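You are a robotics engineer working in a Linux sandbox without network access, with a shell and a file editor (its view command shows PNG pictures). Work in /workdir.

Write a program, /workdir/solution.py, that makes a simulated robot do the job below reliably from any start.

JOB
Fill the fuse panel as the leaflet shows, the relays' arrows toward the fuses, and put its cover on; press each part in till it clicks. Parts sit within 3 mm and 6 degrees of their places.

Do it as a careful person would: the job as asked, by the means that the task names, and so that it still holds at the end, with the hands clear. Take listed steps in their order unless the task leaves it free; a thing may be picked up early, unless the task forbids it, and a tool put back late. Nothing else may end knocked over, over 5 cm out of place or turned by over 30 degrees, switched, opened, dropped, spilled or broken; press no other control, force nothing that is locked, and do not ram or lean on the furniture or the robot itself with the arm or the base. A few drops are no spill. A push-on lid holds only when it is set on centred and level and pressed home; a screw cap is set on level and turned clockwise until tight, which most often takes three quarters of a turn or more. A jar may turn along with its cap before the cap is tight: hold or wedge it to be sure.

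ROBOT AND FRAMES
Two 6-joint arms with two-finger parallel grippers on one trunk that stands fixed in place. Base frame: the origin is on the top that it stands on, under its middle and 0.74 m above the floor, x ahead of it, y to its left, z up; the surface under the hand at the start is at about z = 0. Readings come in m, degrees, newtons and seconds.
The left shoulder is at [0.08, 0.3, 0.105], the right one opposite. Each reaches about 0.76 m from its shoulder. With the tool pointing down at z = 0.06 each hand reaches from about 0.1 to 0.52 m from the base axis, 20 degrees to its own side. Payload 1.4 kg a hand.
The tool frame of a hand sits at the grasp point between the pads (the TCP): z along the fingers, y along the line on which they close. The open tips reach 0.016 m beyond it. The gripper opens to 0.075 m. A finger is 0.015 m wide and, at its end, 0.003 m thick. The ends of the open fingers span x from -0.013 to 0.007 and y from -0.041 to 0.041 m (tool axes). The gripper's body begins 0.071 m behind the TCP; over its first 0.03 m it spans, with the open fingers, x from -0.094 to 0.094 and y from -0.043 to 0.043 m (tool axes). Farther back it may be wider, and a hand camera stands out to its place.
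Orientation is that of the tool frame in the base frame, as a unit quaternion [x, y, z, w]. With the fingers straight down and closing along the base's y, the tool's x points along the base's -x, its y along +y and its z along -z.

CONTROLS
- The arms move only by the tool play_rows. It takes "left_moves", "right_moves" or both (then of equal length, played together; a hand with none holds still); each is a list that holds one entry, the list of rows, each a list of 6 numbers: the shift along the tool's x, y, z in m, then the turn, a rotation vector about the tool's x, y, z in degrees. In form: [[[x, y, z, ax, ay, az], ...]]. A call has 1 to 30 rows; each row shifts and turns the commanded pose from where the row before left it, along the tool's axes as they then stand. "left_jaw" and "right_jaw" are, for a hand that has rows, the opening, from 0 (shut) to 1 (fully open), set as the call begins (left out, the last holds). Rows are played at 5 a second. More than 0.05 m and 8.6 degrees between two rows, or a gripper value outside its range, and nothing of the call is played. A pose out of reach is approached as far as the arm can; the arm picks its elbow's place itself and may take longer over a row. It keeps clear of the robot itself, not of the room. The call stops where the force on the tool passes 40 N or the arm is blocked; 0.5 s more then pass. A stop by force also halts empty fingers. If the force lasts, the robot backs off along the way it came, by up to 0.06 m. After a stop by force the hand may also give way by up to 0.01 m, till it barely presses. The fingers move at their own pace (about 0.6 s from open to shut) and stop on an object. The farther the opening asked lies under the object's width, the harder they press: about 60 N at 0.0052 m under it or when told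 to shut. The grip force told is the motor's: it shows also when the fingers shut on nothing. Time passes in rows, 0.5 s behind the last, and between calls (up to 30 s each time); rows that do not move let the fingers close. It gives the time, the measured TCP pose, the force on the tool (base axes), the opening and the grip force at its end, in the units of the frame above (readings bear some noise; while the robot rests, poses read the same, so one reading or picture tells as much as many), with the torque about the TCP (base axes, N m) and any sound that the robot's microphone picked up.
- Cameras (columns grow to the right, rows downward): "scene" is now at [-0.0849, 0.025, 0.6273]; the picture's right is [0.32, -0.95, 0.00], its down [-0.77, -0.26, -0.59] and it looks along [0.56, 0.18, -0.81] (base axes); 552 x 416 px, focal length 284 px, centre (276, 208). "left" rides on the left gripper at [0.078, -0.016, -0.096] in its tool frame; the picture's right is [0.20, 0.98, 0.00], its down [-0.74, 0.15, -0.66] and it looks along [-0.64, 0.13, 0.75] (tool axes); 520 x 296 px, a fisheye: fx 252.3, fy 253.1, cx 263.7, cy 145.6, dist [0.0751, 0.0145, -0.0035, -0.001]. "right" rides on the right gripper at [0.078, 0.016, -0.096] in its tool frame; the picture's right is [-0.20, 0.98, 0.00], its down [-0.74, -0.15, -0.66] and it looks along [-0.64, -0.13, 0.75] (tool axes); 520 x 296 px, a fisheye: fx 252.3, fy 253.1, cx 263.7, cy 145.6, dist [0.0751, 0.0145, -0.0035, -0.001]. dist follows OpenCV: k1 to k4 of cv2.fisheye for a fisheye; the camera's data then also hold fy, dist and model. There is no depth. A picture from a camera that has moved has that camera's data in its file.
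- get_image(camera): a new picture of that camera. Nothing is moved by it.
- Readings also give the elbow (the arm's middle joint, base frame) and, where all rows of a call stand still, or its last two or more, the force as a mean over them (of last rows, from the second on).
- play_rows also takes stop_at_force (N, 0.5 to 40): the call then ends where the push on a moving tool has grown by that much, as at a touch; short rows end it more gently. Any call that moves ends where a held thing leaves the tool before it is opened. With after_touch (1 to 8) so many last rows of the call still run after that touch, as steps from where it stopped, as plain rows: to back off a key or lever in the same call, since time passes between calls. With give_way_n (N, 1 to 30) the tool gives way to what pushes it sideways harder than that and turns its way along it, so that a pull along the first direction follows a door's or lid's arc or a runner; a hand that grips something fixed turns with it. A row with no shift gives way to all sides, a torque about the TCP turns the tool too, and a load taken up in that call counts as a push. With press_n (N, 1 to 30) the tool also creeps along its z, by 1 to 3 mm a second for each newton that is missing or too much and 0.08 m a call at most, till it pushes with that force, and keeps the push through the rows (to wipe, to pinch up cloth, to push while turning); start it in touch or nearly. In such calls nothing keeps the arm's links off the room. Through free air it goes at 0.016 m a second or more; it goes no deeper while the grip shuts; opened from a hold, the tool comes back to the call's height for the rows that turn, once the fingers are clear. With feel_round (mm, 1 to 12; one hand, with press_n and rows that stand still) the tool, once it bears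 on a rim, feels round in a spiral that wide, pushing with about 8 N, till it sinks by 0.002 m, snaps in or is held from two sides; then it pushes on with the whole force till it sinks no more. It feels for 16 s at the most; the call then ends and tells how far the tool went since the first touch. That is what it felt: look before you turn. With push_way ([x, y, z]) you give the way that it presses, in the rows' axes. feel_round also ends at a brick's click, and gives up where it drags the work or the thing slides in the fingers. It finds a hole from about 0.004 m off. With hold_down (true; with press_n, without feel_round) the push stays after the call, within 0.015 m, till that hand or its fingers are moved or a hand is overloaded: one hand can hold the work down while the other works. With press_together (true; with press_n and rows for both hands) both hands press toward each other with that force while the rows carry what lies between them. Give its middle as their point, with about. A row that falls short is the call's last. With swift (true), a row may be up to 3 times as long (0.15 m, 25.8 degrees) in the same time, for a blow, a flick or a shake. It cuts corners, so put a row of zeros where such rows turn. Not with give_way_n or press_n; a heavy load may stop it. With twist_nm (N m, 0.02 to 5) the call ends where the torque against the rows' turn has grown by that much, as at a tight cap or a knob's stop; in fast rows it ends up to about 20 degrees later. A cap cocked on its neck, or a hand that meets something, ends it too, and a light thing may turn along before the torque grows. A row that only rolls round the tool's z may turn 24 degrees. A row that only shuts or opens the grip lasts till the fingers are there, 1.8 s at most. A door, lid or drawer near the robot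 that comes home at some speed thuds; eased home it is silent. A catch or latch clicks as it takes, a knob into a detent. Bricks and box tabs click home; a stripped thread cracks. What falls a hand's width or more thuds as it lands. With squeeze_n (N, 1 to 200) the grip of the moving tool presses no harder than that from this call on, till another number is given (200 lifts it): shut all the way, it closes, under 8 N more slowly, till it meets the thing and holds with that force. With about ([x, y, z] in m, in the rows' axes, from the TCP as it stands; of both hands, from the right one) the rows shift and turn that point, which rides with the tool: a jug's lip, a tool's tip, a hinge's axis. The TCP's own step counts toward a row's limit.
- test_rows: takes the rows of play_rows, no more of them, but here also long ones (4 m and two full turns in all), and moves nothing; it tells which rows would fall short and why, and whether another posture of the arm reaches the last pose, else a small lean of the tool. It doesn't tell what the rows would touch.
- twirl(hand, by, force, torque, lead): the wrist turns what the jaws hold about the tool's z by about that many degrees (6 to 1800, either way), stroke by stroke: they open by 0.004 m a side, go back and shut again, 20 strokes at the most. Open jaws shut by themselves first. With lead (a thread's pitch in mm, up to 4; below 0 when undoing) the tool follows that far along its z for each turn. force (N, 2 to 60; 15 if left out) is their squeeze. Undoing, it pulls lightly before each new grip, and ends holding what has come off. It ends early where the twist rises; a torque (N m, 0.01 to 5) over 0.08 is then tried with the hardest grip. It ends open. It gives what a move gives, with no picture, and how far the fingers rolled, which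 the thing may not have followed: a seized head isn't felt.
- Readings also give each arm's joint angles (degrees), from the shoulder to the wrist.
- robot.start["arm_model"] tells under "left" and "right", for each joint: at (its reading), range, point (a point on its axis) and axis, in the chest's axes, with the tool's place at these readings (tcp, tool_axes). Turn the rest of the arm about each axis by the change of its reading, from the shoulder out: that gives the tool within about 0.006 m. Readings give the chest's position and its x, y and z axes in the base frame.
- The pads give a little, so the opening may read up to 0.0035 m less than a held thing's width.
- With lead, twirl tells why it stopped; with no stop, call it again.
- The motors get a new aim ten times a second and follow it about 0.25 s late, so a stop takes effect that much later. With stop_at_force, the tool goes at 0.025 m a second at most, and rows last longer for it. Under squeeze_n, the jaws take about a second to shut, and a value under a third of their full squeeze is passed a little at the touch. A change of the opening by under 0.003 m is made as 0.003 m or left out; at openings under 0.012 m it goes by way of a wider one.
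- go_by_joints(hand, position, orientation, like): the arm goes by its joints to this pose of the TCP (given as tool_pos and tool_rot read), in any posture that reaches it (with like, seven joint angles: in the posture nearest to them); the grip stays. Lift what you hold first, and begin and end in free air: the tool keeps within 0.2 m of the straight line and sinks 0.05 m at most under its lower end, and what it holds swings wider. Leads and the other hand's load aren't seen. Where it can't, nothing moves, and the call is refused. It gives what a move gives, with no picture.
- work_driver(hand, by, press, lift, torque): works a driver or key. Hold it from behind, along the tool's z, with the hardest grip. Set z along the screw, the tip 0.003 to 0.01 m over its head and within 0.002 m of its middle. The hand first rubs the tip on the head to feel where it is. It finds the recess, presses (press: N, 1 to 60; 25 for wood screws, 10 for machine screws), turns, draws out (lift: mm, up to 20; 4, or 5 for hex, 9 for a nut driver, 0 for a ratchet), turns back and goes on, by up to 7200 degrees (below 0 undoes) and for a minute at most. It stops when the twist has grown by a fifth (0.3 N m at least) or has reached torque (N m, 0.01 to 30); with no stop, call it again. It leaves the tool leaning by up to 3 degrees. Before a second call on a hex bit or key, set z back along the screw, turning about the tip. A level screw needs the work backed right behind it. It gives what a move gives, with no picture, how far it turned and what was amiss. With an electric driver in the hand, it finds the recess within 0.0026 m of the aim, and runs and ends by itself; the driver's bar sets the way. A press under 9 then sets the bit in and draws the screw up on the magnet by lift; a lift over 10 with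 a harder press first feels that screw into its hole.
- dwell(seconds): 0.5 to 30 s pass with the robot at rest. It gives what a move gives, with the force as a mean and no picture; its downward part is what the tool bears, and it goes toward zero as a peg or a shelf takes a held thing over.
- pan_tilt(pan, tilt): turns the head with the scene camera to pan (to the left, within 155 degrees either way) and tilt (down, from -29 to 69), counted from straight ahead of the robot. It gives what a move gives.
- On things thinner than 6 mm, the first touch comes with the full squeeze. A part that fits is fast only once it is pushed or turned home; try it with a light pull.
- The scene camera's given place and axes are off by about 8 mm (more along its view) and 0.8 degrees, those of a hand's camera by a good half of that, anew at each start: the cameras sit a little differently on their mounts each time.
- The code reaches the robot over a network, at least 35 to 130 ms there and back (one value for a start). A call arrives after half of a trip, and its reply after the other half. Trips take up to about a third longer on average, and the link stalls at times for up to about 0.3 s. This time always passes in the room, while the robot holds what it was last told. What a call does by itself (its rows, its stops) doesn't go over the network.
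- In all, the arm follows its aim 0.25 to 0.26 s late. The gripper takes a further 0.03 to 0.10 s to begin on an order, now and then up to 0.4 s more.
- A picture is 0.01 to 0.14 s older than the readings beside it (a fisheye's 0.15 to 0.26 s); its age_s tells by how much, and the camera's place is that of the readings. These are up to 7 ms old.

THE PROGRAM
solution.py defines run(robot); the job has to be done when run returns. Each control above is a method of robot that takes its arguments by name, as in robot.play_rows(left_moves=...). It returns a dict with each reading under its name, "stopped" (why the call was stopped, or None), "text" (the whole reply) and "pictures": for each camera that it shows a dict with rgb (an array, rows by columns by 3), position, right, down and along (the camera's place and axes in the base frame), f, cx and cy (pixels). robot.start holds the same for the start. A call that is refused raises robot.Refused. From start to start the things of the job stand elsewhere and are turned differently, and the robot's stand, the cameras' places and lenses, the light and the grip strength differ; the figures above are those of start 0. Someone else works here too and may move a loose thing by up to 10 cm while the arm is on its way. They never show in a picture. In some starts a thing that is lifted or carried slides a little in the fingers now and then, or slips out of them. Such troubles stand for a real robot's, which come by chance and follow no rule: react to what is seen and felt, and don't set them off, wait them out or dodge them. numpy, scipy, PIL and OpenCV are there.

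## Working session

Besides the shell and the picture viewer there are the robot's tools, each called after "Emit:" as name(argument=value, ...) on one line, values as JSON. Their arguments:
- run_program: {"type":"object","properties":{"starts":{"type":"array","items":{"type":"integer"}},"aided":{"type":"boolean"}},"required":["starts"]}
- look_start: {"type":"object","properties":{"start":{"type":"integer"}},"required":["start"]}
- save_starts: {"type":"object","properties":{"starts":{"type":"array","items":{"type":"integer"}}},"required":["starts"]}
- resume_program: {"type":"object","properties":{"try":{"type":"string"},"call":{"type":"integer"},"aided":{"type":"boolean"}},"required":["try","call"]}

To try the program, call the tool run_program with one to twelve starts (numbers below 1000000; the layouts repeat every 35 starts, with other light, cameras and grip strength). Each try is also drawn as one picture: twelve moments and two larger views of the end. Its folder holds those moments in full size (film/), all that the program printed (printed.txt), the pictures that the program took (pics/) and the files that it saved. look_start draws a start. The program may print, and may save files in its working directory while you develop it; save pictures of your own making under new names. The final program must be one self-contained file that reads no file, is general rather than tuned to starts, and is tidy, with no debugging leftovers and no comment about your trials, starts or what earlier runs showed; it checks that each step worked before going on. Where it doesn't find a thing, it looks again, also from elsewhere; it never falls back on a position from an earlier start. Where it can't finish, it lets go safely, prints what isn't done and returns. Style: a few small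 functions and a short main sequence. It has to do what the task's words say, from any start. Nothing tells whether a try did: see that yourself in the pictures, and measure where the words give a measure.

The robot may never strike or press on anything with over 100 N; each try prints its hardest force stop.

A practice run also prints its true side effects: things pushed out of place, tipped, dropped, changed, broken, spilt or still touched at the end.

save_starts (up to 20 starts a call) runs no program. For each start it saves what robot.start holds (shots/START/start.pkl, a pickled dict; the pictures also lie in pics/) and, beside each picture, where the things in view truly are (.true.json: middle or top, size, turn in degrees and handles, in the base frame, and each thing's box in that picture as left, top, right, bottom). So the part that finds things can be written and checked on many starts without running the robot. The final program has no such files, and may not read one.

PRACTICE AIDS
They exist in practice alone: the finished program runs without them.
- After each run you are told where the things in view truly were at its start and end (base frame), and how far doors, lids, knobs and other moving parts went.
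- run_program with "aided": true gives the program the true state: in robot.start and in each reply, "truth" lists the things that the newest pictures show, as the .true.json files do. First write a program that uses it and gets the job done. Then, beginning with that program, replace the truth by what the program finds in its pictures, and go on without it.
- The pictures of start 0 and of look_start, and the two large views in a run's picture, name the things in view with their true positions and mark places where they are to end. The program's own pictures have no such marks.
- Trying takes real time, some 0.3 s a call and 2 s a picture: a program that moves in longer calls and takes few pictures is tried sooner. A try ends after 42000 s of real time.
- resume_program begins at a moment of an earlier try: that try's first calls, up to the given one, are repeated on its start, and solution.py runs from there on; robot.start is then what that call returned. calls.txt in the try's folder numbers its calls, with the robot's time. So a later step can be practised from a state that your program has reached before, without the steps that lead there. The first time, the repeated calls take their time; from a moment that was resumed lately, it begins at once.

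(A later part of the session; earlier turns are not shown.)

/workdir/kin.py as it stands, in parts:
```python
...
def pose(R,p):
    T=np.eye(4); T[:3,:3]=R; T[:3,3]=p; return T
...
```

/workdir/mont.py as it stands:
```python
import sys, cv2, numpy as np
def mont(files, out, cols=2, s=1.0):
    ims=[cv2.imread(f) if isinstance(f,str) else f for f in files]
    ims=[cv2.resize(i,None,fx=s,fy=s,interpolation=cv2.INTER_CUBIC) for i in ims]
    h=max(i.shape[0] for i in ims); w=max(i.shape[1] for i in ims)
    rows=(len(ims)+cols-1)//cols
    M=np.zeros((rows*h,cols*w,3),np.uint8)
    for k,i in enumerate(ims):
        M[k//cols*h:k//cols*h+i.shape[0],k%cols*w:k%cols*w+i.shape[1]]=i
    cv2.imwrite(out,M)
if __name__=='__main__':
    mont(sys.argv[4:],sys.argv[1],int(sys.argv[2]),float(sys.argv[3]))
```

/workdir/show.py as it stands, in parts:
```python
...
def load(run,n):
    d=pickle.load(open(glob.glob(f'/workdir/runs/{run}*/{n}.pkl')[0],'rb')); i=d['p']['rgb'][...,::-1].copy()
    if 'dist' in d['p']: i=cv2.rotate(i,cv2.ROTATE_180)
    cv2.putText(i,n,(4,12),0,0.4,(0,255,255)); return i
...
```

View /workdir/v/a.png

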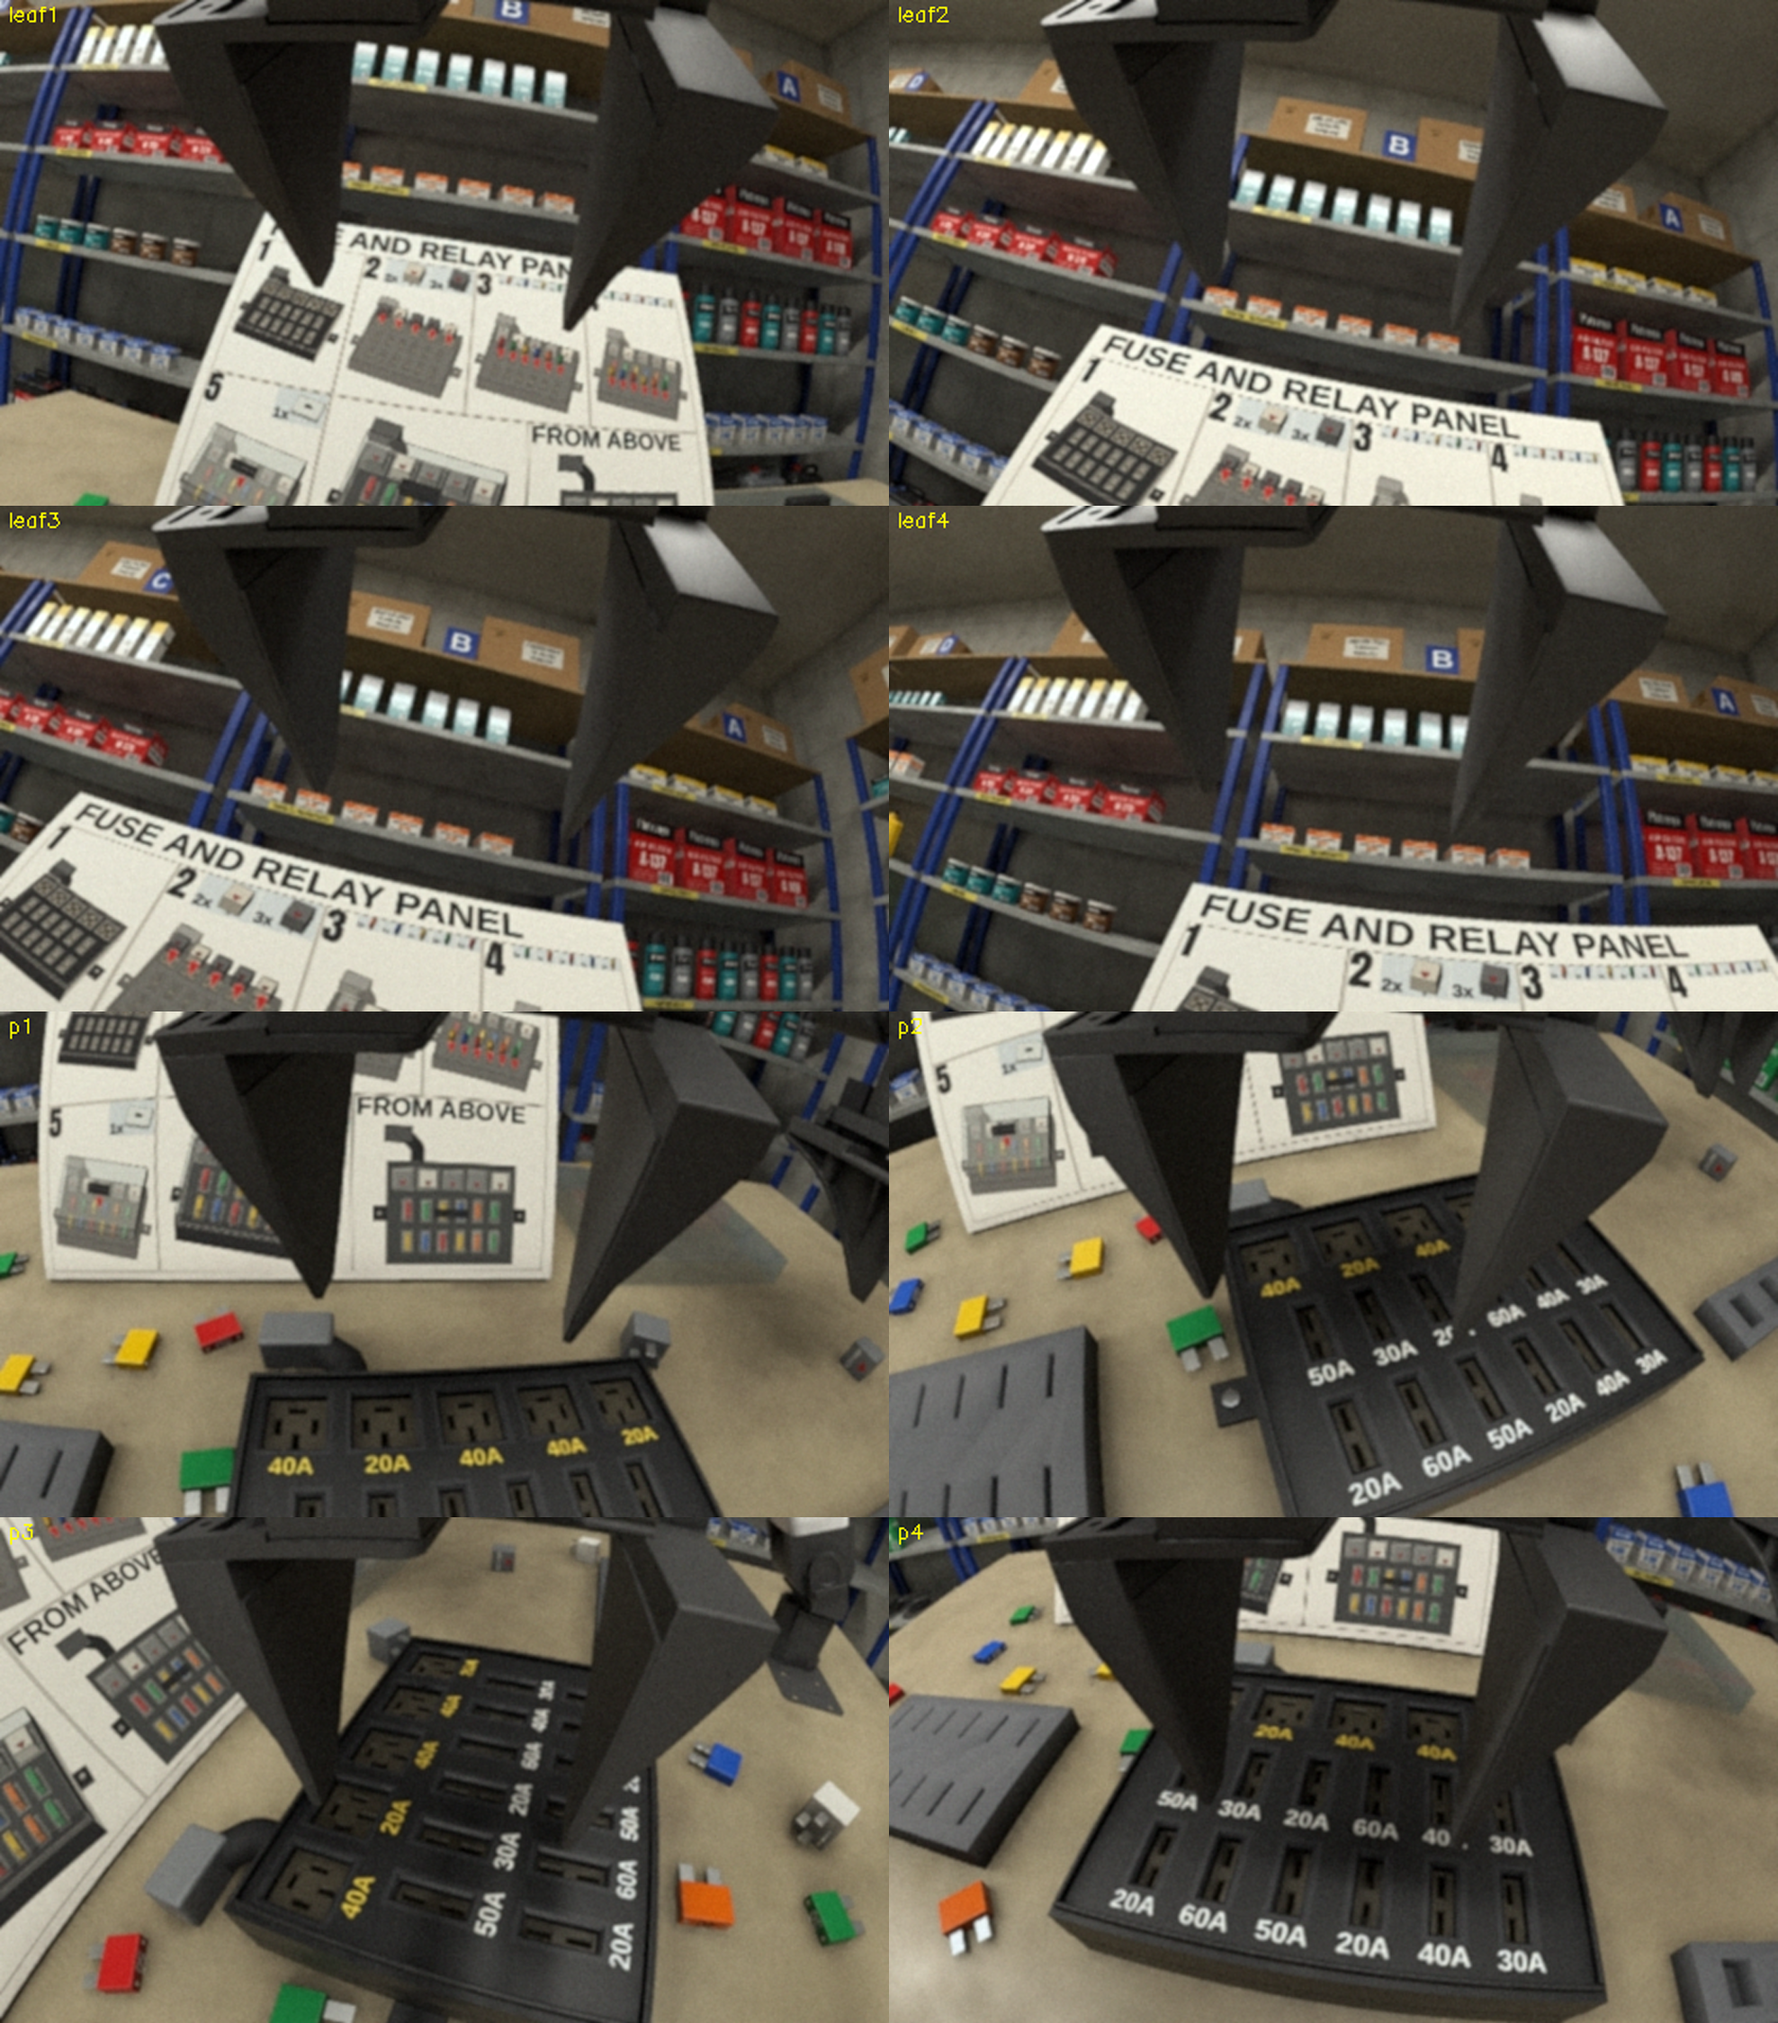

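View /workdir/v/b.png

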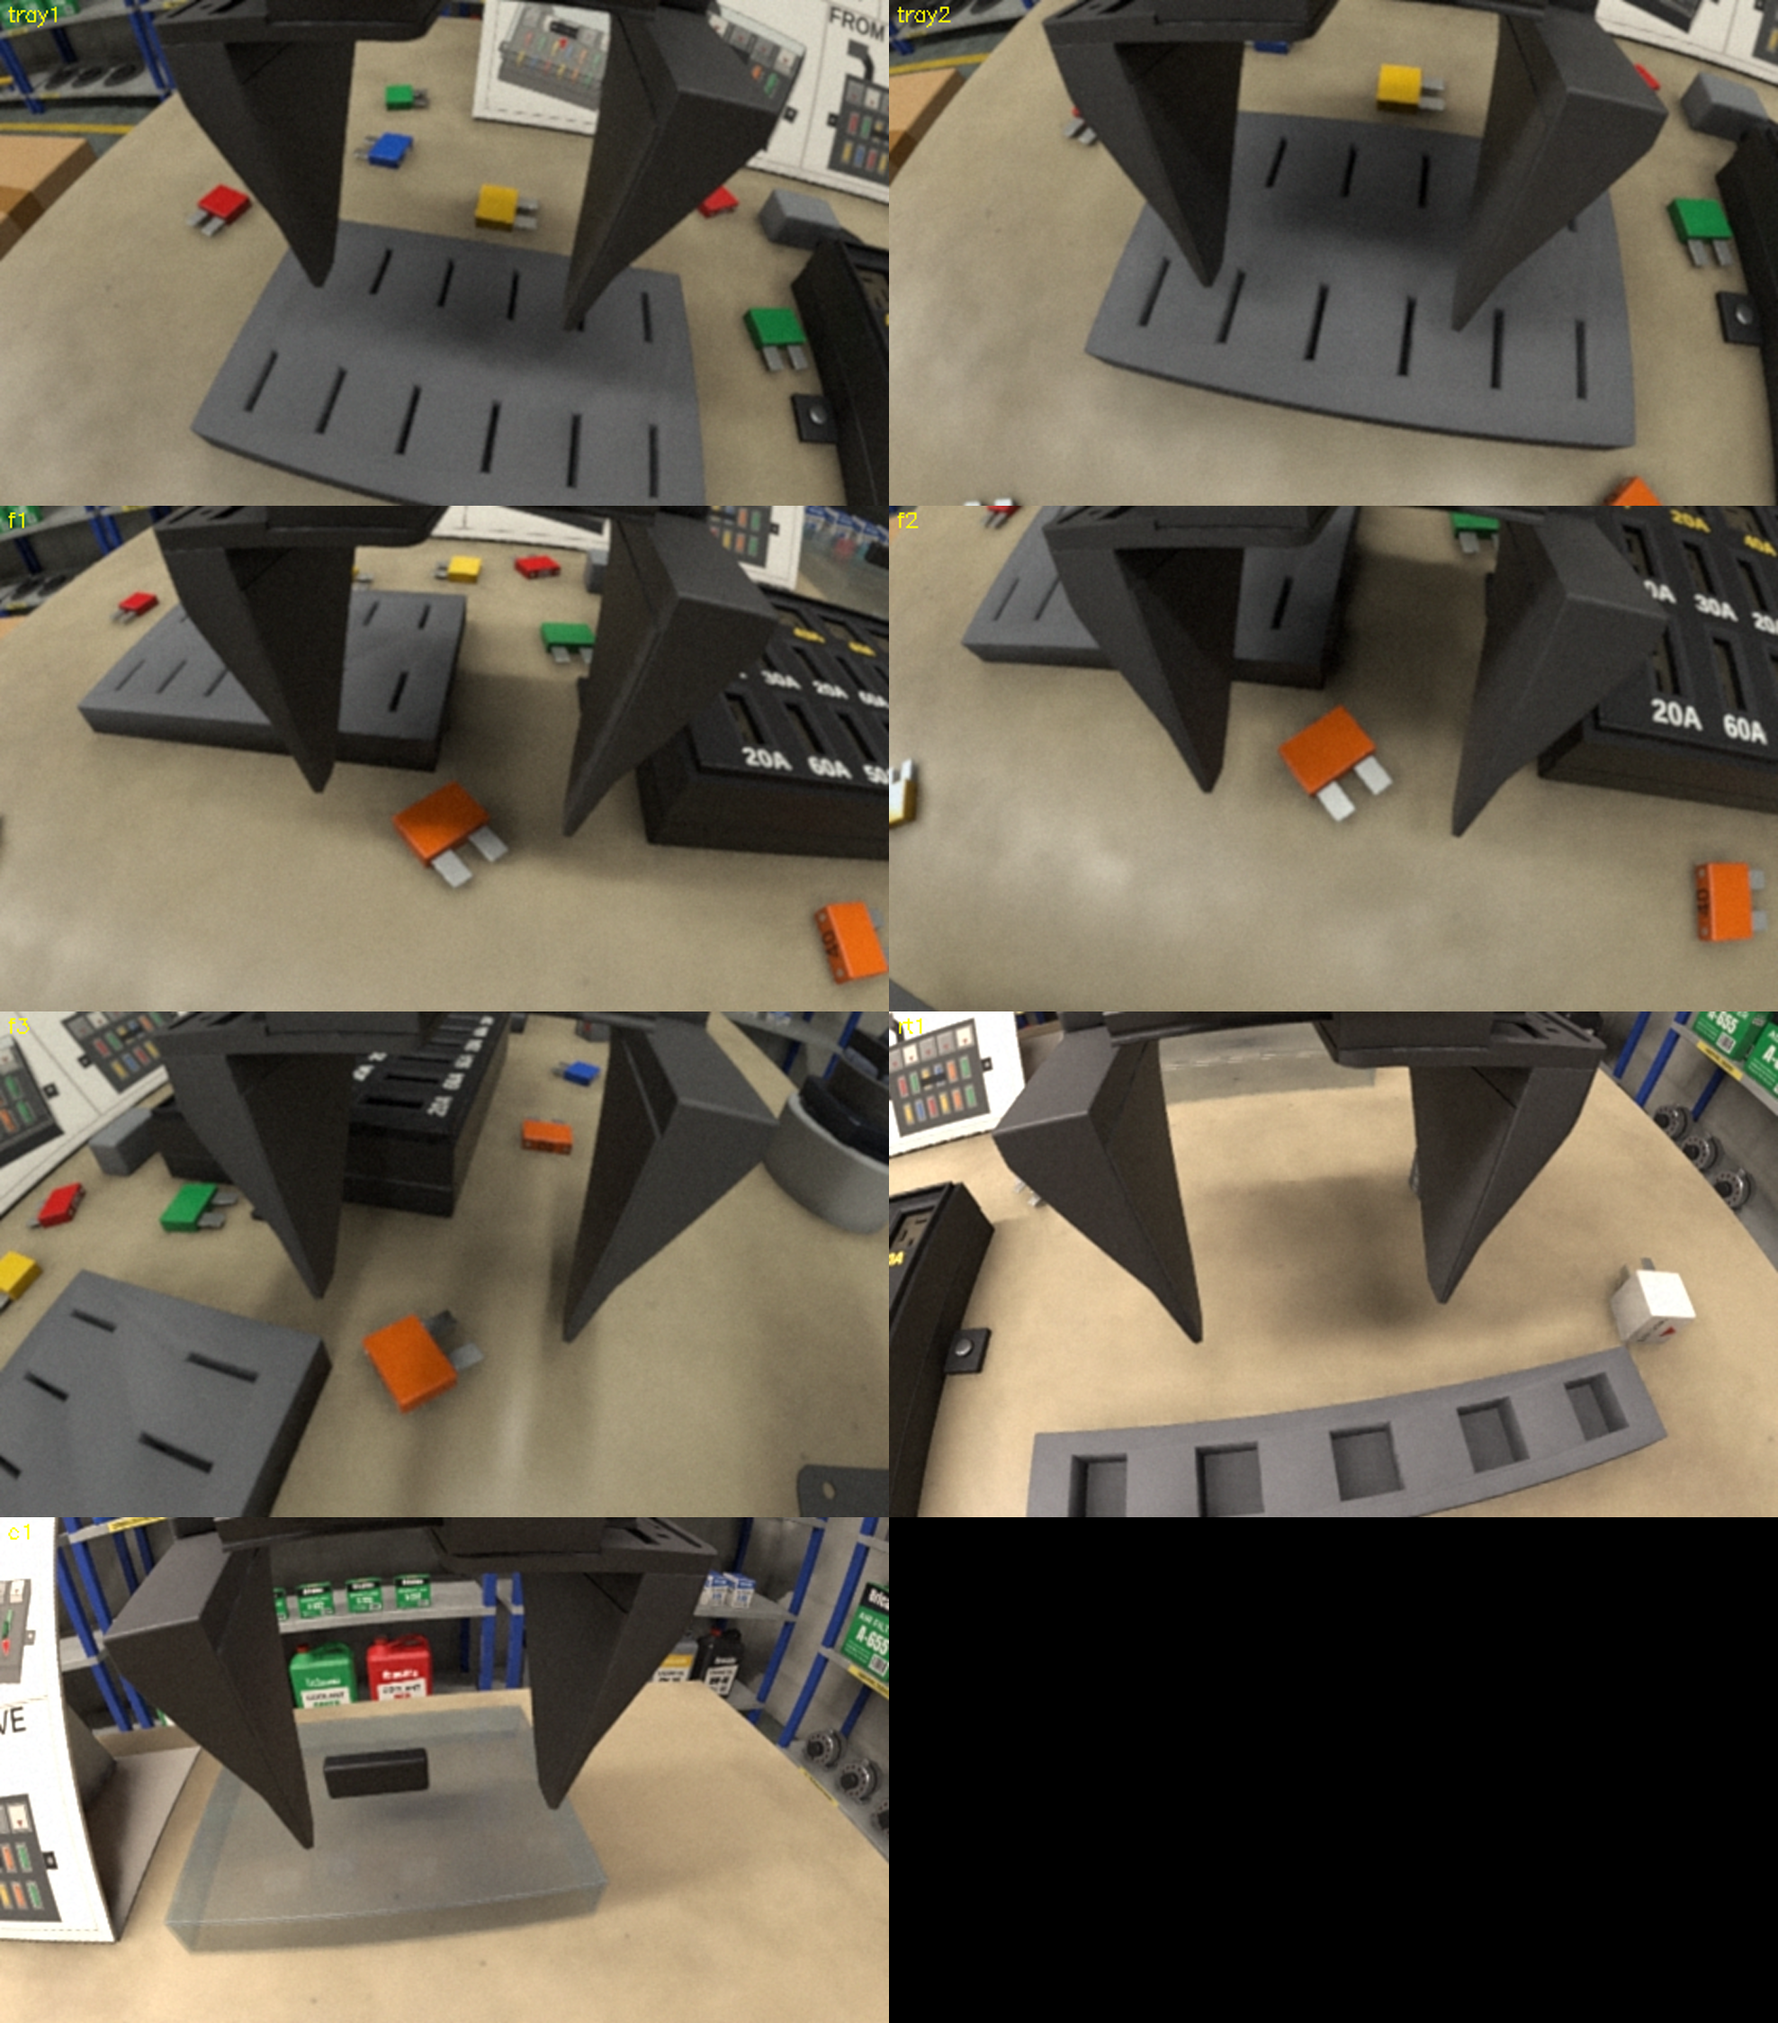

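View /workdir/v/c.png

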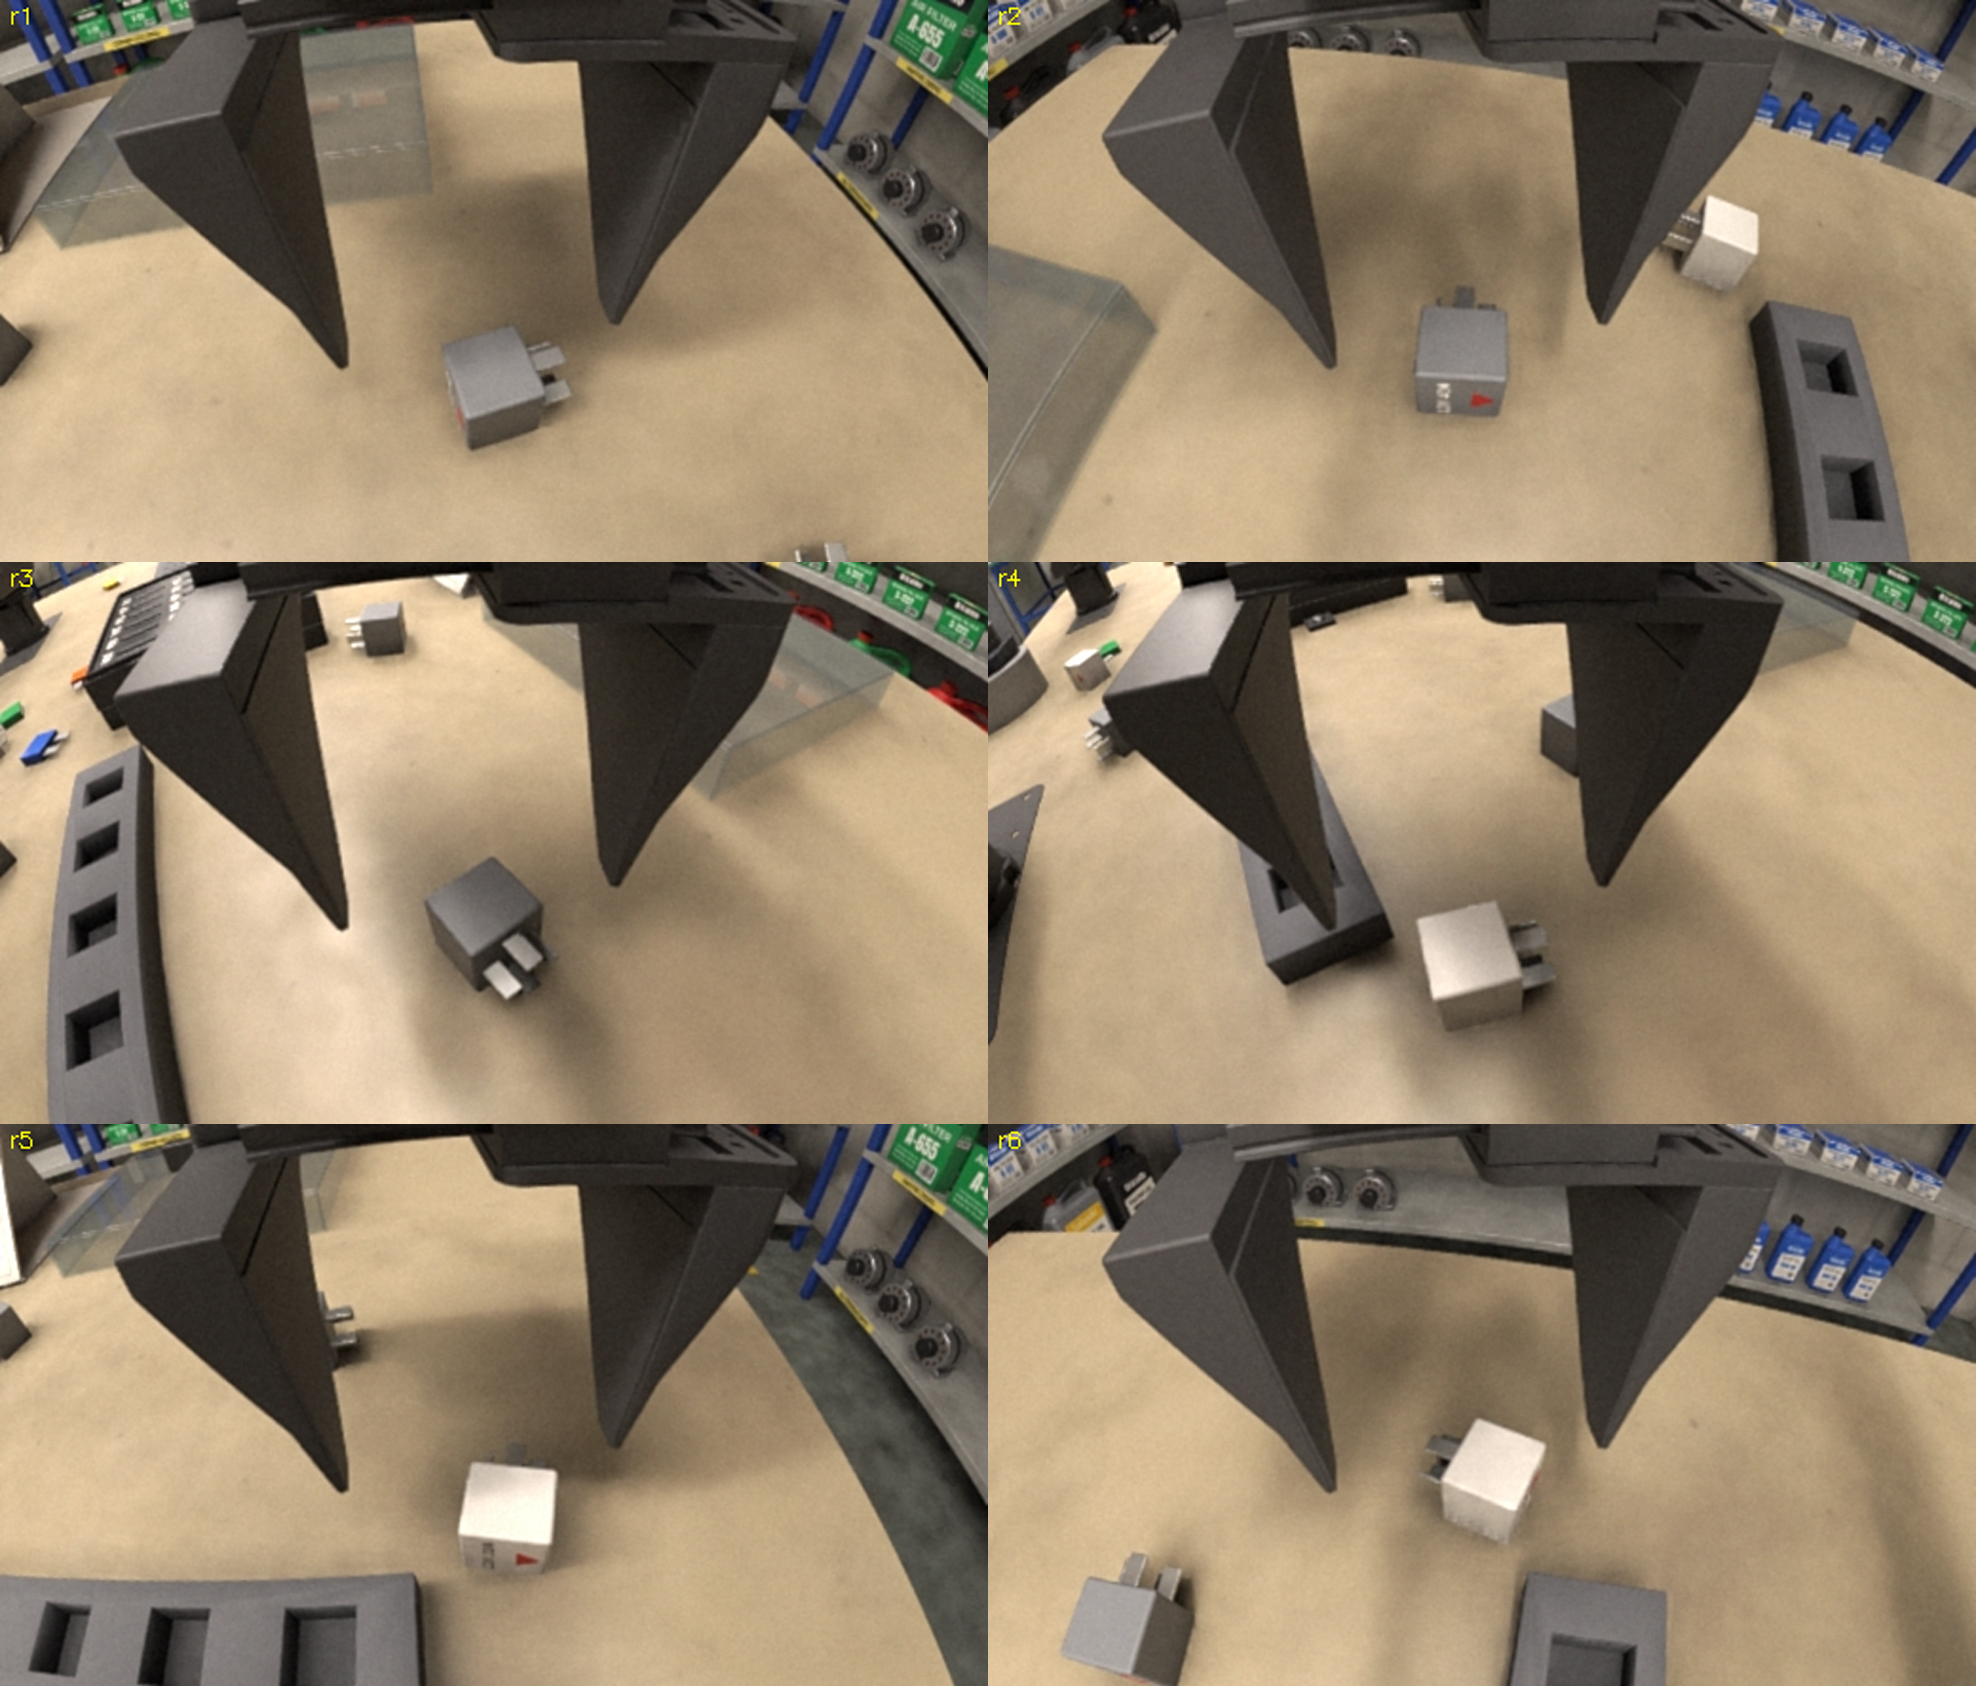

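View /workdir/v/d.png

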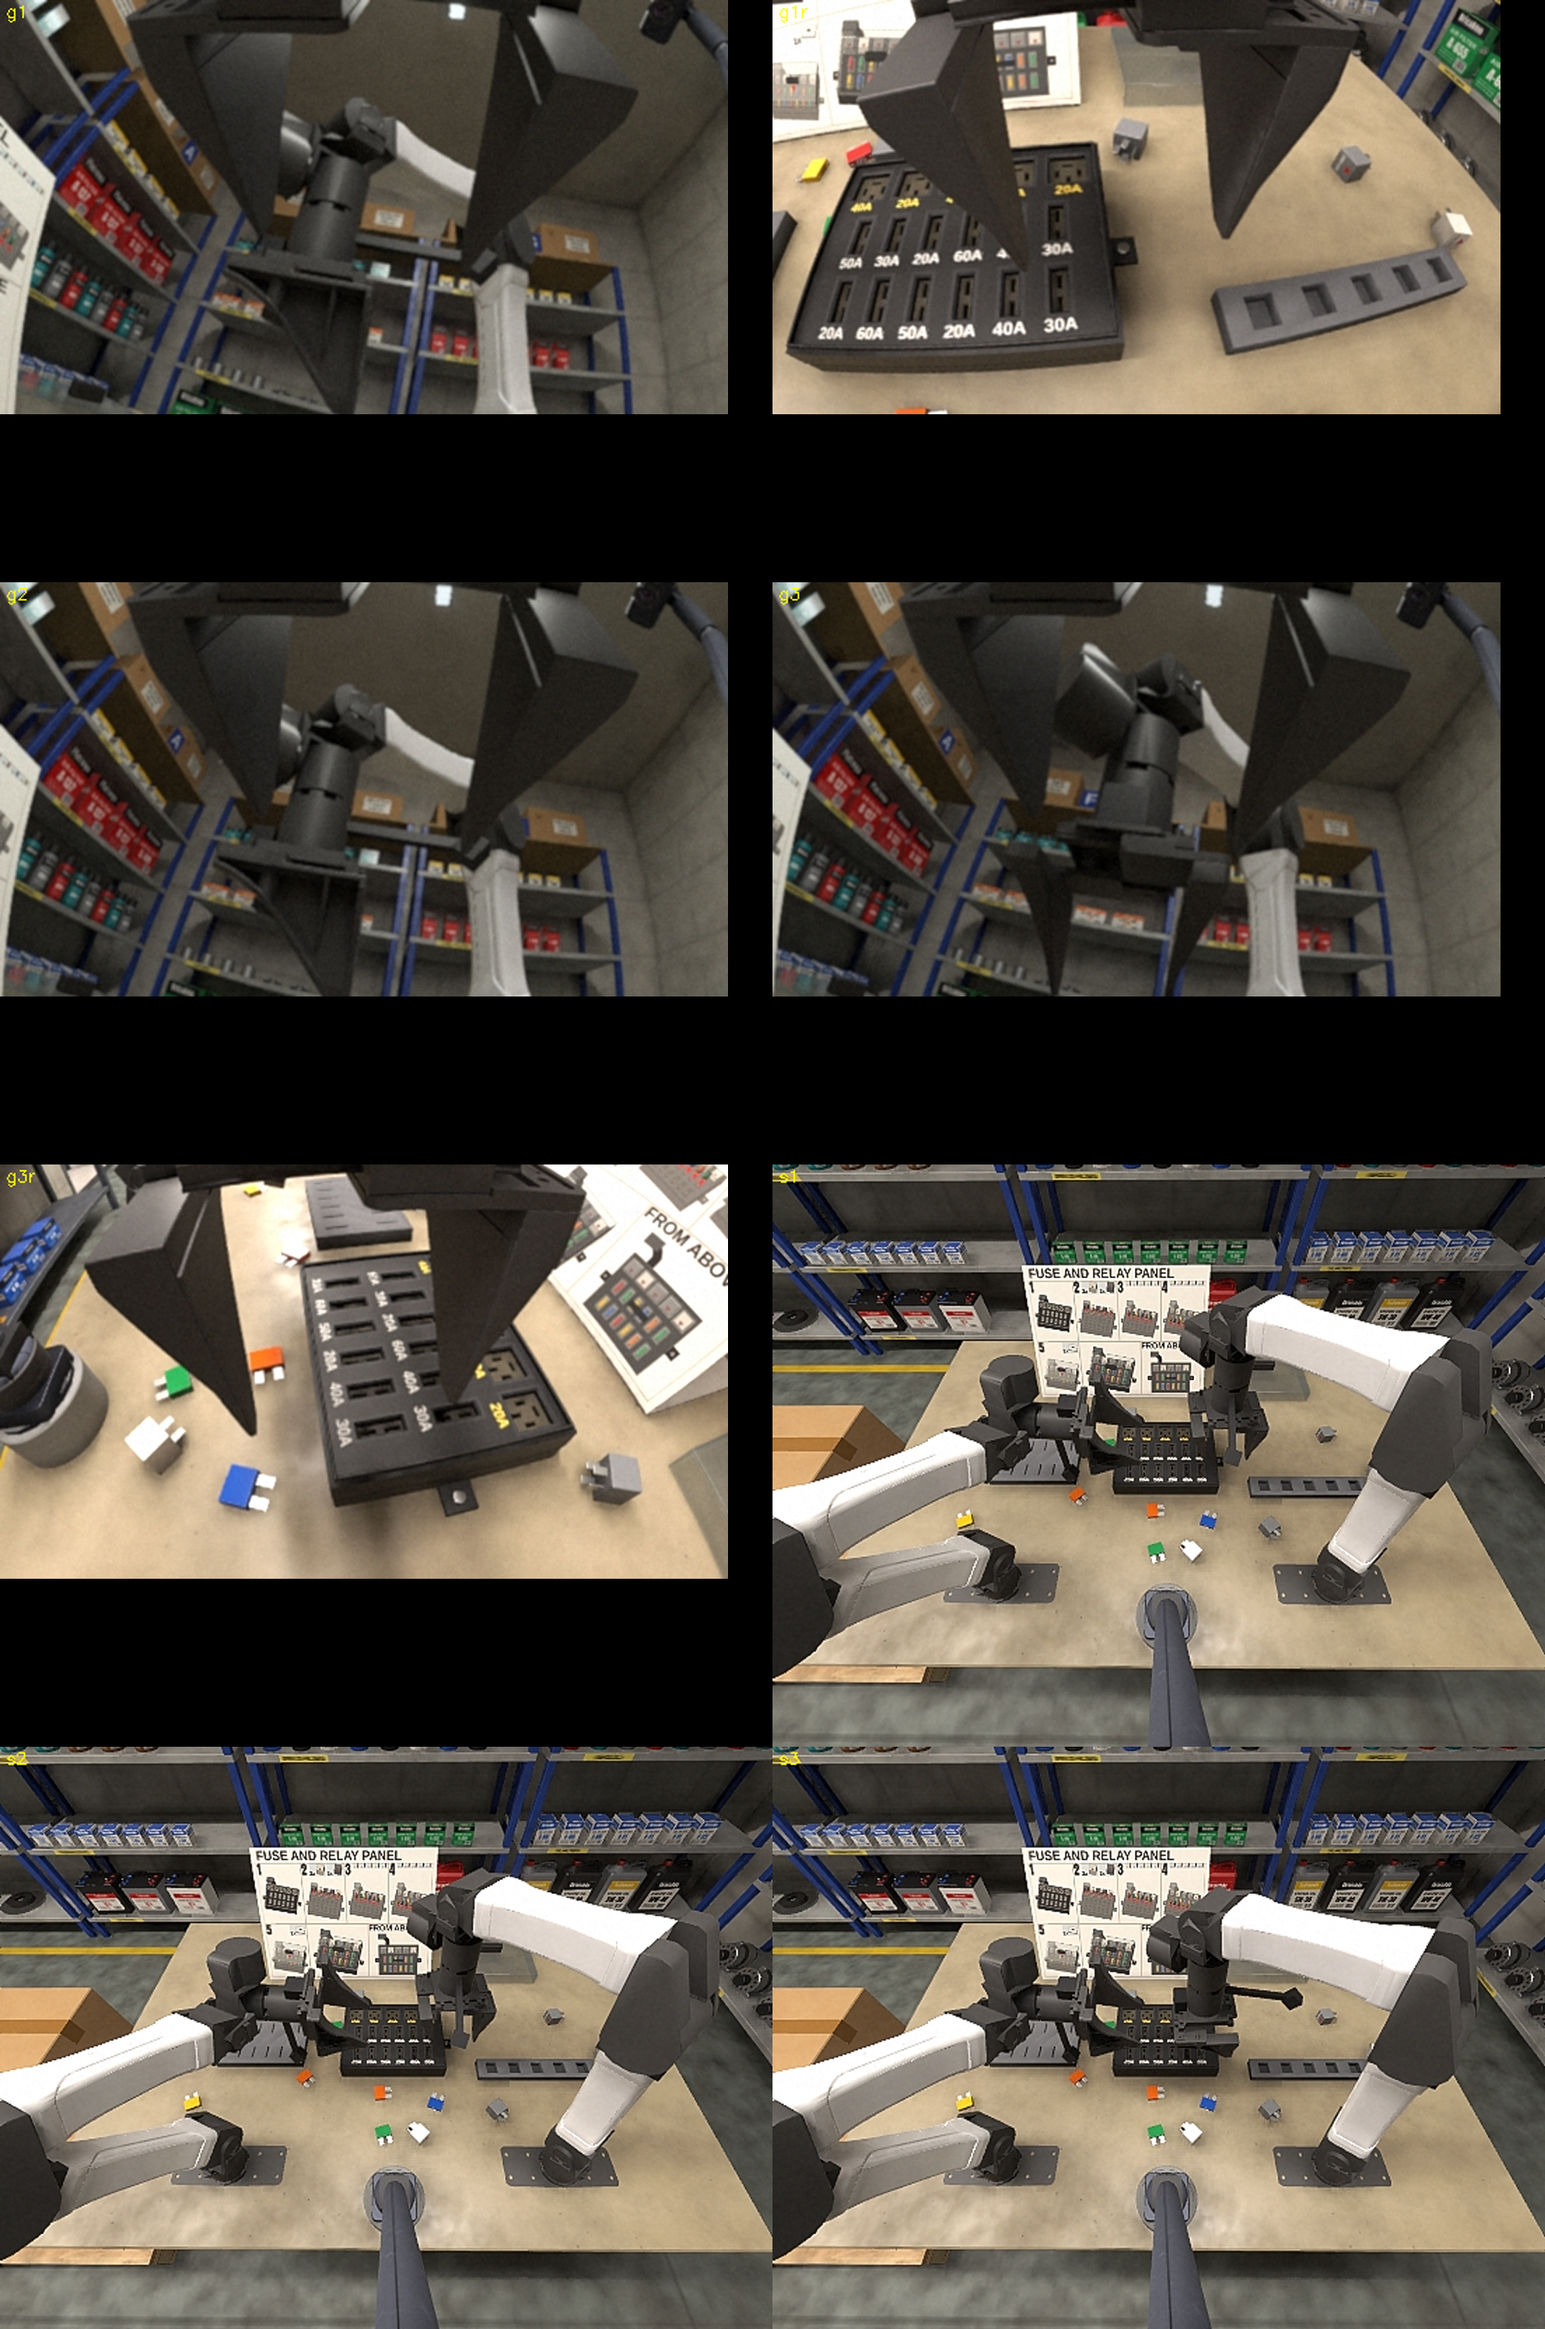

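```bash
cd /workdir; cat > vis.py <<'E'
import numpy as np, cv2, pickle, glob
from lib import *
def ld(run,n): return pickle.load(open(glob.glob(f'/workdir/runs/{run}*/{n}.pkl')[0],'rb'))
def campose(p): return pose(Rot.from_matrix(np.c_[p['right'],p['down'],p['along']]).as_matrix(),p['position'])
def proj(p,X):
    "camera-frame points to pixels"
    X=np.asarray(X,float)
    if 'dist' not in p: return X[...,:2]/X[...,2:]*p['f']+[p['cx'],p['cy']]
    r=np.hypot(X[...,0],X[...,1])+1e-12; t=np.arctan2(r,X[...,2]); k=p['dist']; t2=t*t
    td=t*(1+t2*(k[0]+t2*(k[1]+t2*(k[2]+t2*k[3]))))
    return X[...,:2]*(td/r)[...,None]*[p['f'],p['fy']]+[p['cx'],p['cy']]
def rays(p,uv):
    uv=np.asarray(uv,float)
    if 'dist' not in p:
        d=np.concatenate([(uv-[p['cx'],p['cy']])/p['f'],np.ones(uv.shape[:-1]+(1,))],-1); return d/np.linalg.norm(d,axis=-1,keepdims=True)
    m=(uv-[p['cx'],p['cy']])/[p['f'],p['fy']]; td=np.linalg.norm(m,axis=-1)+1e-12; t=td.copy(); k=p['dist']
    for _ in range(12): t2=t*t; t=td/(1+t2*(k[0]+t2*(k[1]+t2*(k[2]+t2*k[3]))))
    return np.concatenate([m*(np.sin(t)/td)[...,None],np.cos(t)[...,None]],-1)
def tf(T,X): return np.asarray(X)@T[:3,:3].T+T[:3,3]
inv=np.linalg.inv
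def onplane(p,C,uv,z):
    d=rays(p,uv)@C[:3,:3].T; return C[:3,3]+d*((z-C[2,3])/d[...,2])[...,None]
def rect(p,C,x0,x1,y0,y1,z,res,img=None):
    xs=np.arange(x1,x0,-res); ys=np.arange(y1,y0,-res)
    X=np.stack(np.broadcast_arrays(xs[:,None],ys[None,:],z),-1)
    uv=proj(p,tf(inv(C),X)).astype(np.float32)
    return cv2.remap(p['rgb'] if img is None else img,uv[...,0],uv[...,1],cv2.INTER_CUBIC)
def save(n,i): cv2.imwrite(f'/workdir/v/{n}.png',i[...,::-1] if i.ndim==3 else i)
E
python3 - <<'E'
from vis import *
from mont import mont
ims=[]
for n in ['p2','p4','g1r','p3']:
    d=ld('006',n); ims.append(rect(d['p'],campose(d['p']),0.22,0.45,-0.14,0.14,0.035,0.0005)[...,::-1])
mont(ims,'v/a.png',2,1)
# all layouts' panel labels, from the scene camera
E
```

```text
(no output)
```

View /workdir/v/a.png

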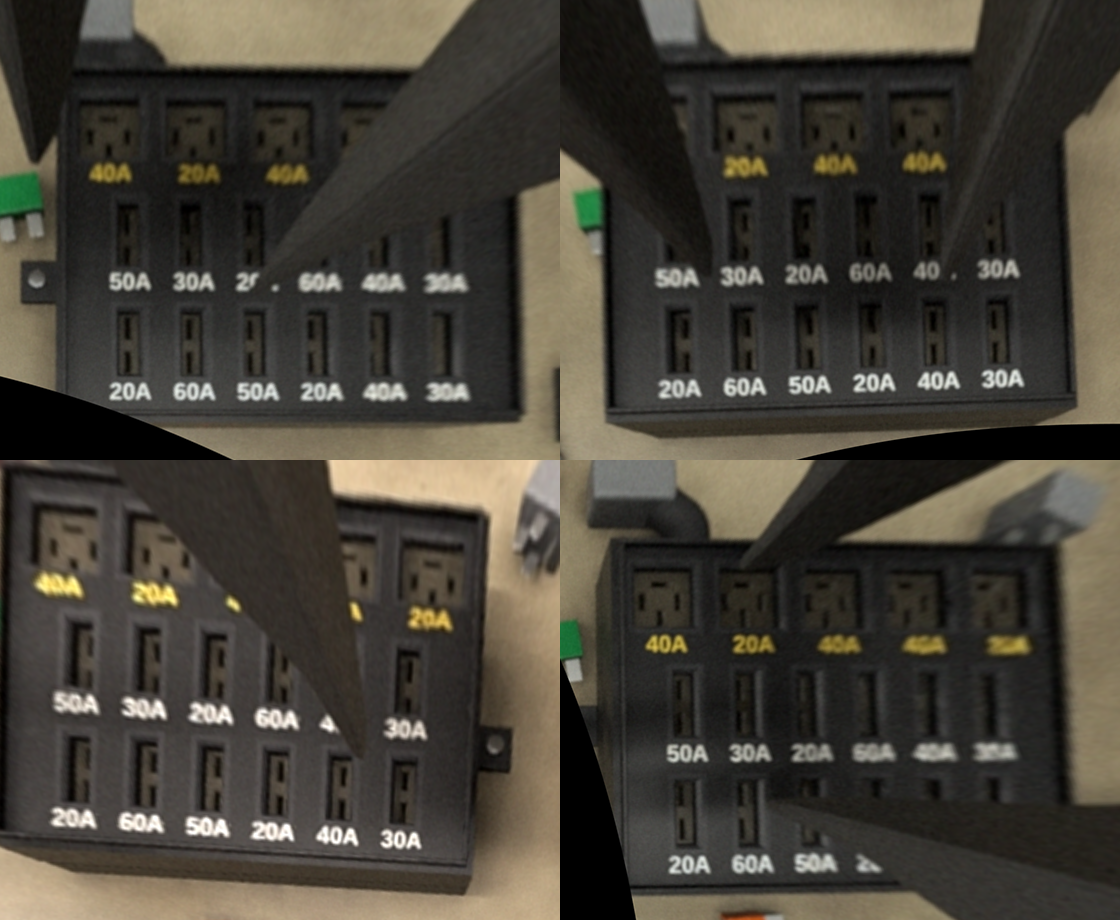

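```bash
cd /workdir; cat > pan0.py <<'E'
from vis import *
from mont import mont
# label centres in panel frame (x away from robot, y left), rough
LAB=np.array([(0.031,0.044*(2-i)) for i in range(5)]+[(x,0.032*(2.5-i)) for x in (-0.022,-0.077) for i in range(6)])
def find_panel(p):
    C=campose(p); res=0.002
    im=rect(p,C,0.1,0.6,-0.45,0.45,0.04,res).astype(np.float32)
    g=im[...,:2].mean(-1)
    best=None
    for a in np.radians(np.arange(-30,31,1.5)):
        xs=np.arange(0.11,-0.11,-res); ys=np.arange(0.13,-0.13,-res)
        X,Y=np.meshgrid(xs,ys,indexing='ij'); U=X*np.cos(a)+Y*np.sin(a); V=-X*np.sin(a)+Y*np.cos(a)
        t=np.zeros(X.shape,np.float32); m=((abs(U)<0.086)&(abs(V)<0.11)).astype(np.float32)
        for l in LAB: t[(abs(U-l[0])<0.004)&(abs(V-l[1])<0.01)]=1
        t=cv2.GaussianBlur(t,(0,0),1)
        s=cv2.matchTemplate(g,t,cv2.TM_CCOEFF_NORMED,mask=m); s=np.nan_to_num(s,posinf=0,neginf=0)
        _,v,_,l=cv2.minMaxLoc(s)
        if best is None or v>best[0]: best=(v,0.6-l[1]*res-0.11,0.45-l[0]*res-0.13,a)
    return best
if __name__=='__main__':
    ims=[];P={}
    for s in range(35):
        d=pickle.load(open(f'shots/{s}/start.pkl','rb')); p=d['pictures']['scene']
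        b=find_panel(p); print(s,np.round(b[:3],3),round(np.degrees(b[3]),1)); P[s]=b
        T=pose(rv([0,0,b[3]]),[b[1],b[2],0])
        ims.append(rect(p,inv(T)@campose(p),-0.1,0.1,-0.12,0.12,0.04,0.0009)[...,::-1])
    mont(ims,'v/a.png',7,1); pickle.dump(P,open('panels.pkl','wb'))
E
python3 pan0.py | paste - - -
```

```text
0 [0.577 0.324 0.192] -1.5	1 [ 0.742  0.342 -0.2  ] 1.5	2 [ 0.809  0.326 -0.202] 0.0
3 [ 0.646  0.332 -0.014] 0.0	4 [0.624 0.318 0.1  ] 0.0	5 [0.717 0.334 0.204] 0.0
6 [ 0.686  0.322 -0.216] -1.5	7 [ 0.654  0.344 -0.206] 0.0	8 [ 0.772  0.348 -0.19 ] 1.5
9 [ 0.796  0.344 -0.192] 0.0	10 [0.606 0.332 0.198] 0.0	11 [ 0.439  0.318 -0.152] 1.5
12 [0.563 0.316 0.196] 0.0	13 [ 0.632  0.322 -0.096] 0.0	14 [0.569 0.318 0.202] 0.0
15 [0.692 0.338 0.104] 0.0	16 [ 0.815  0.332 -0.214] 0.0	17 [0.72  0.334 0.186] 0.0
18 [0.558 0.328 0.202] 0.0	19 [ 0.708  0.282 -0.132] 0.0	20 [0.674 0.328 0.098] 0.0
21 [ 0.621  0.334 -0.154] -1.5	22 [0.71  0.328 0.1  ] 0.0	23 [ 0.8    0.33  -0.208] 0.0
24 [ 0.767  0.324 -0.034] 1.5	25 [ 0.677  0.324 -0.158] 0.0	26 [ 0.72   0.332 -0.1  ] 0.0
27 [ 0.894  0.24  -0.014] 0.0	28 [0.536 0.32  0.206] 0.0	29 [ 0.574  0.326 -0.012] 0.0
30 [ 0.391  0.274 -0.002] 0.0	31 [ 0.687  0.346 -0.156] 0.0	32 [ 0.832  0.332 -0.004] 0.0
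33 [0.778 0.336 0.204] 0.0	34 [0.747 0.332 0.208] -1.5	
```

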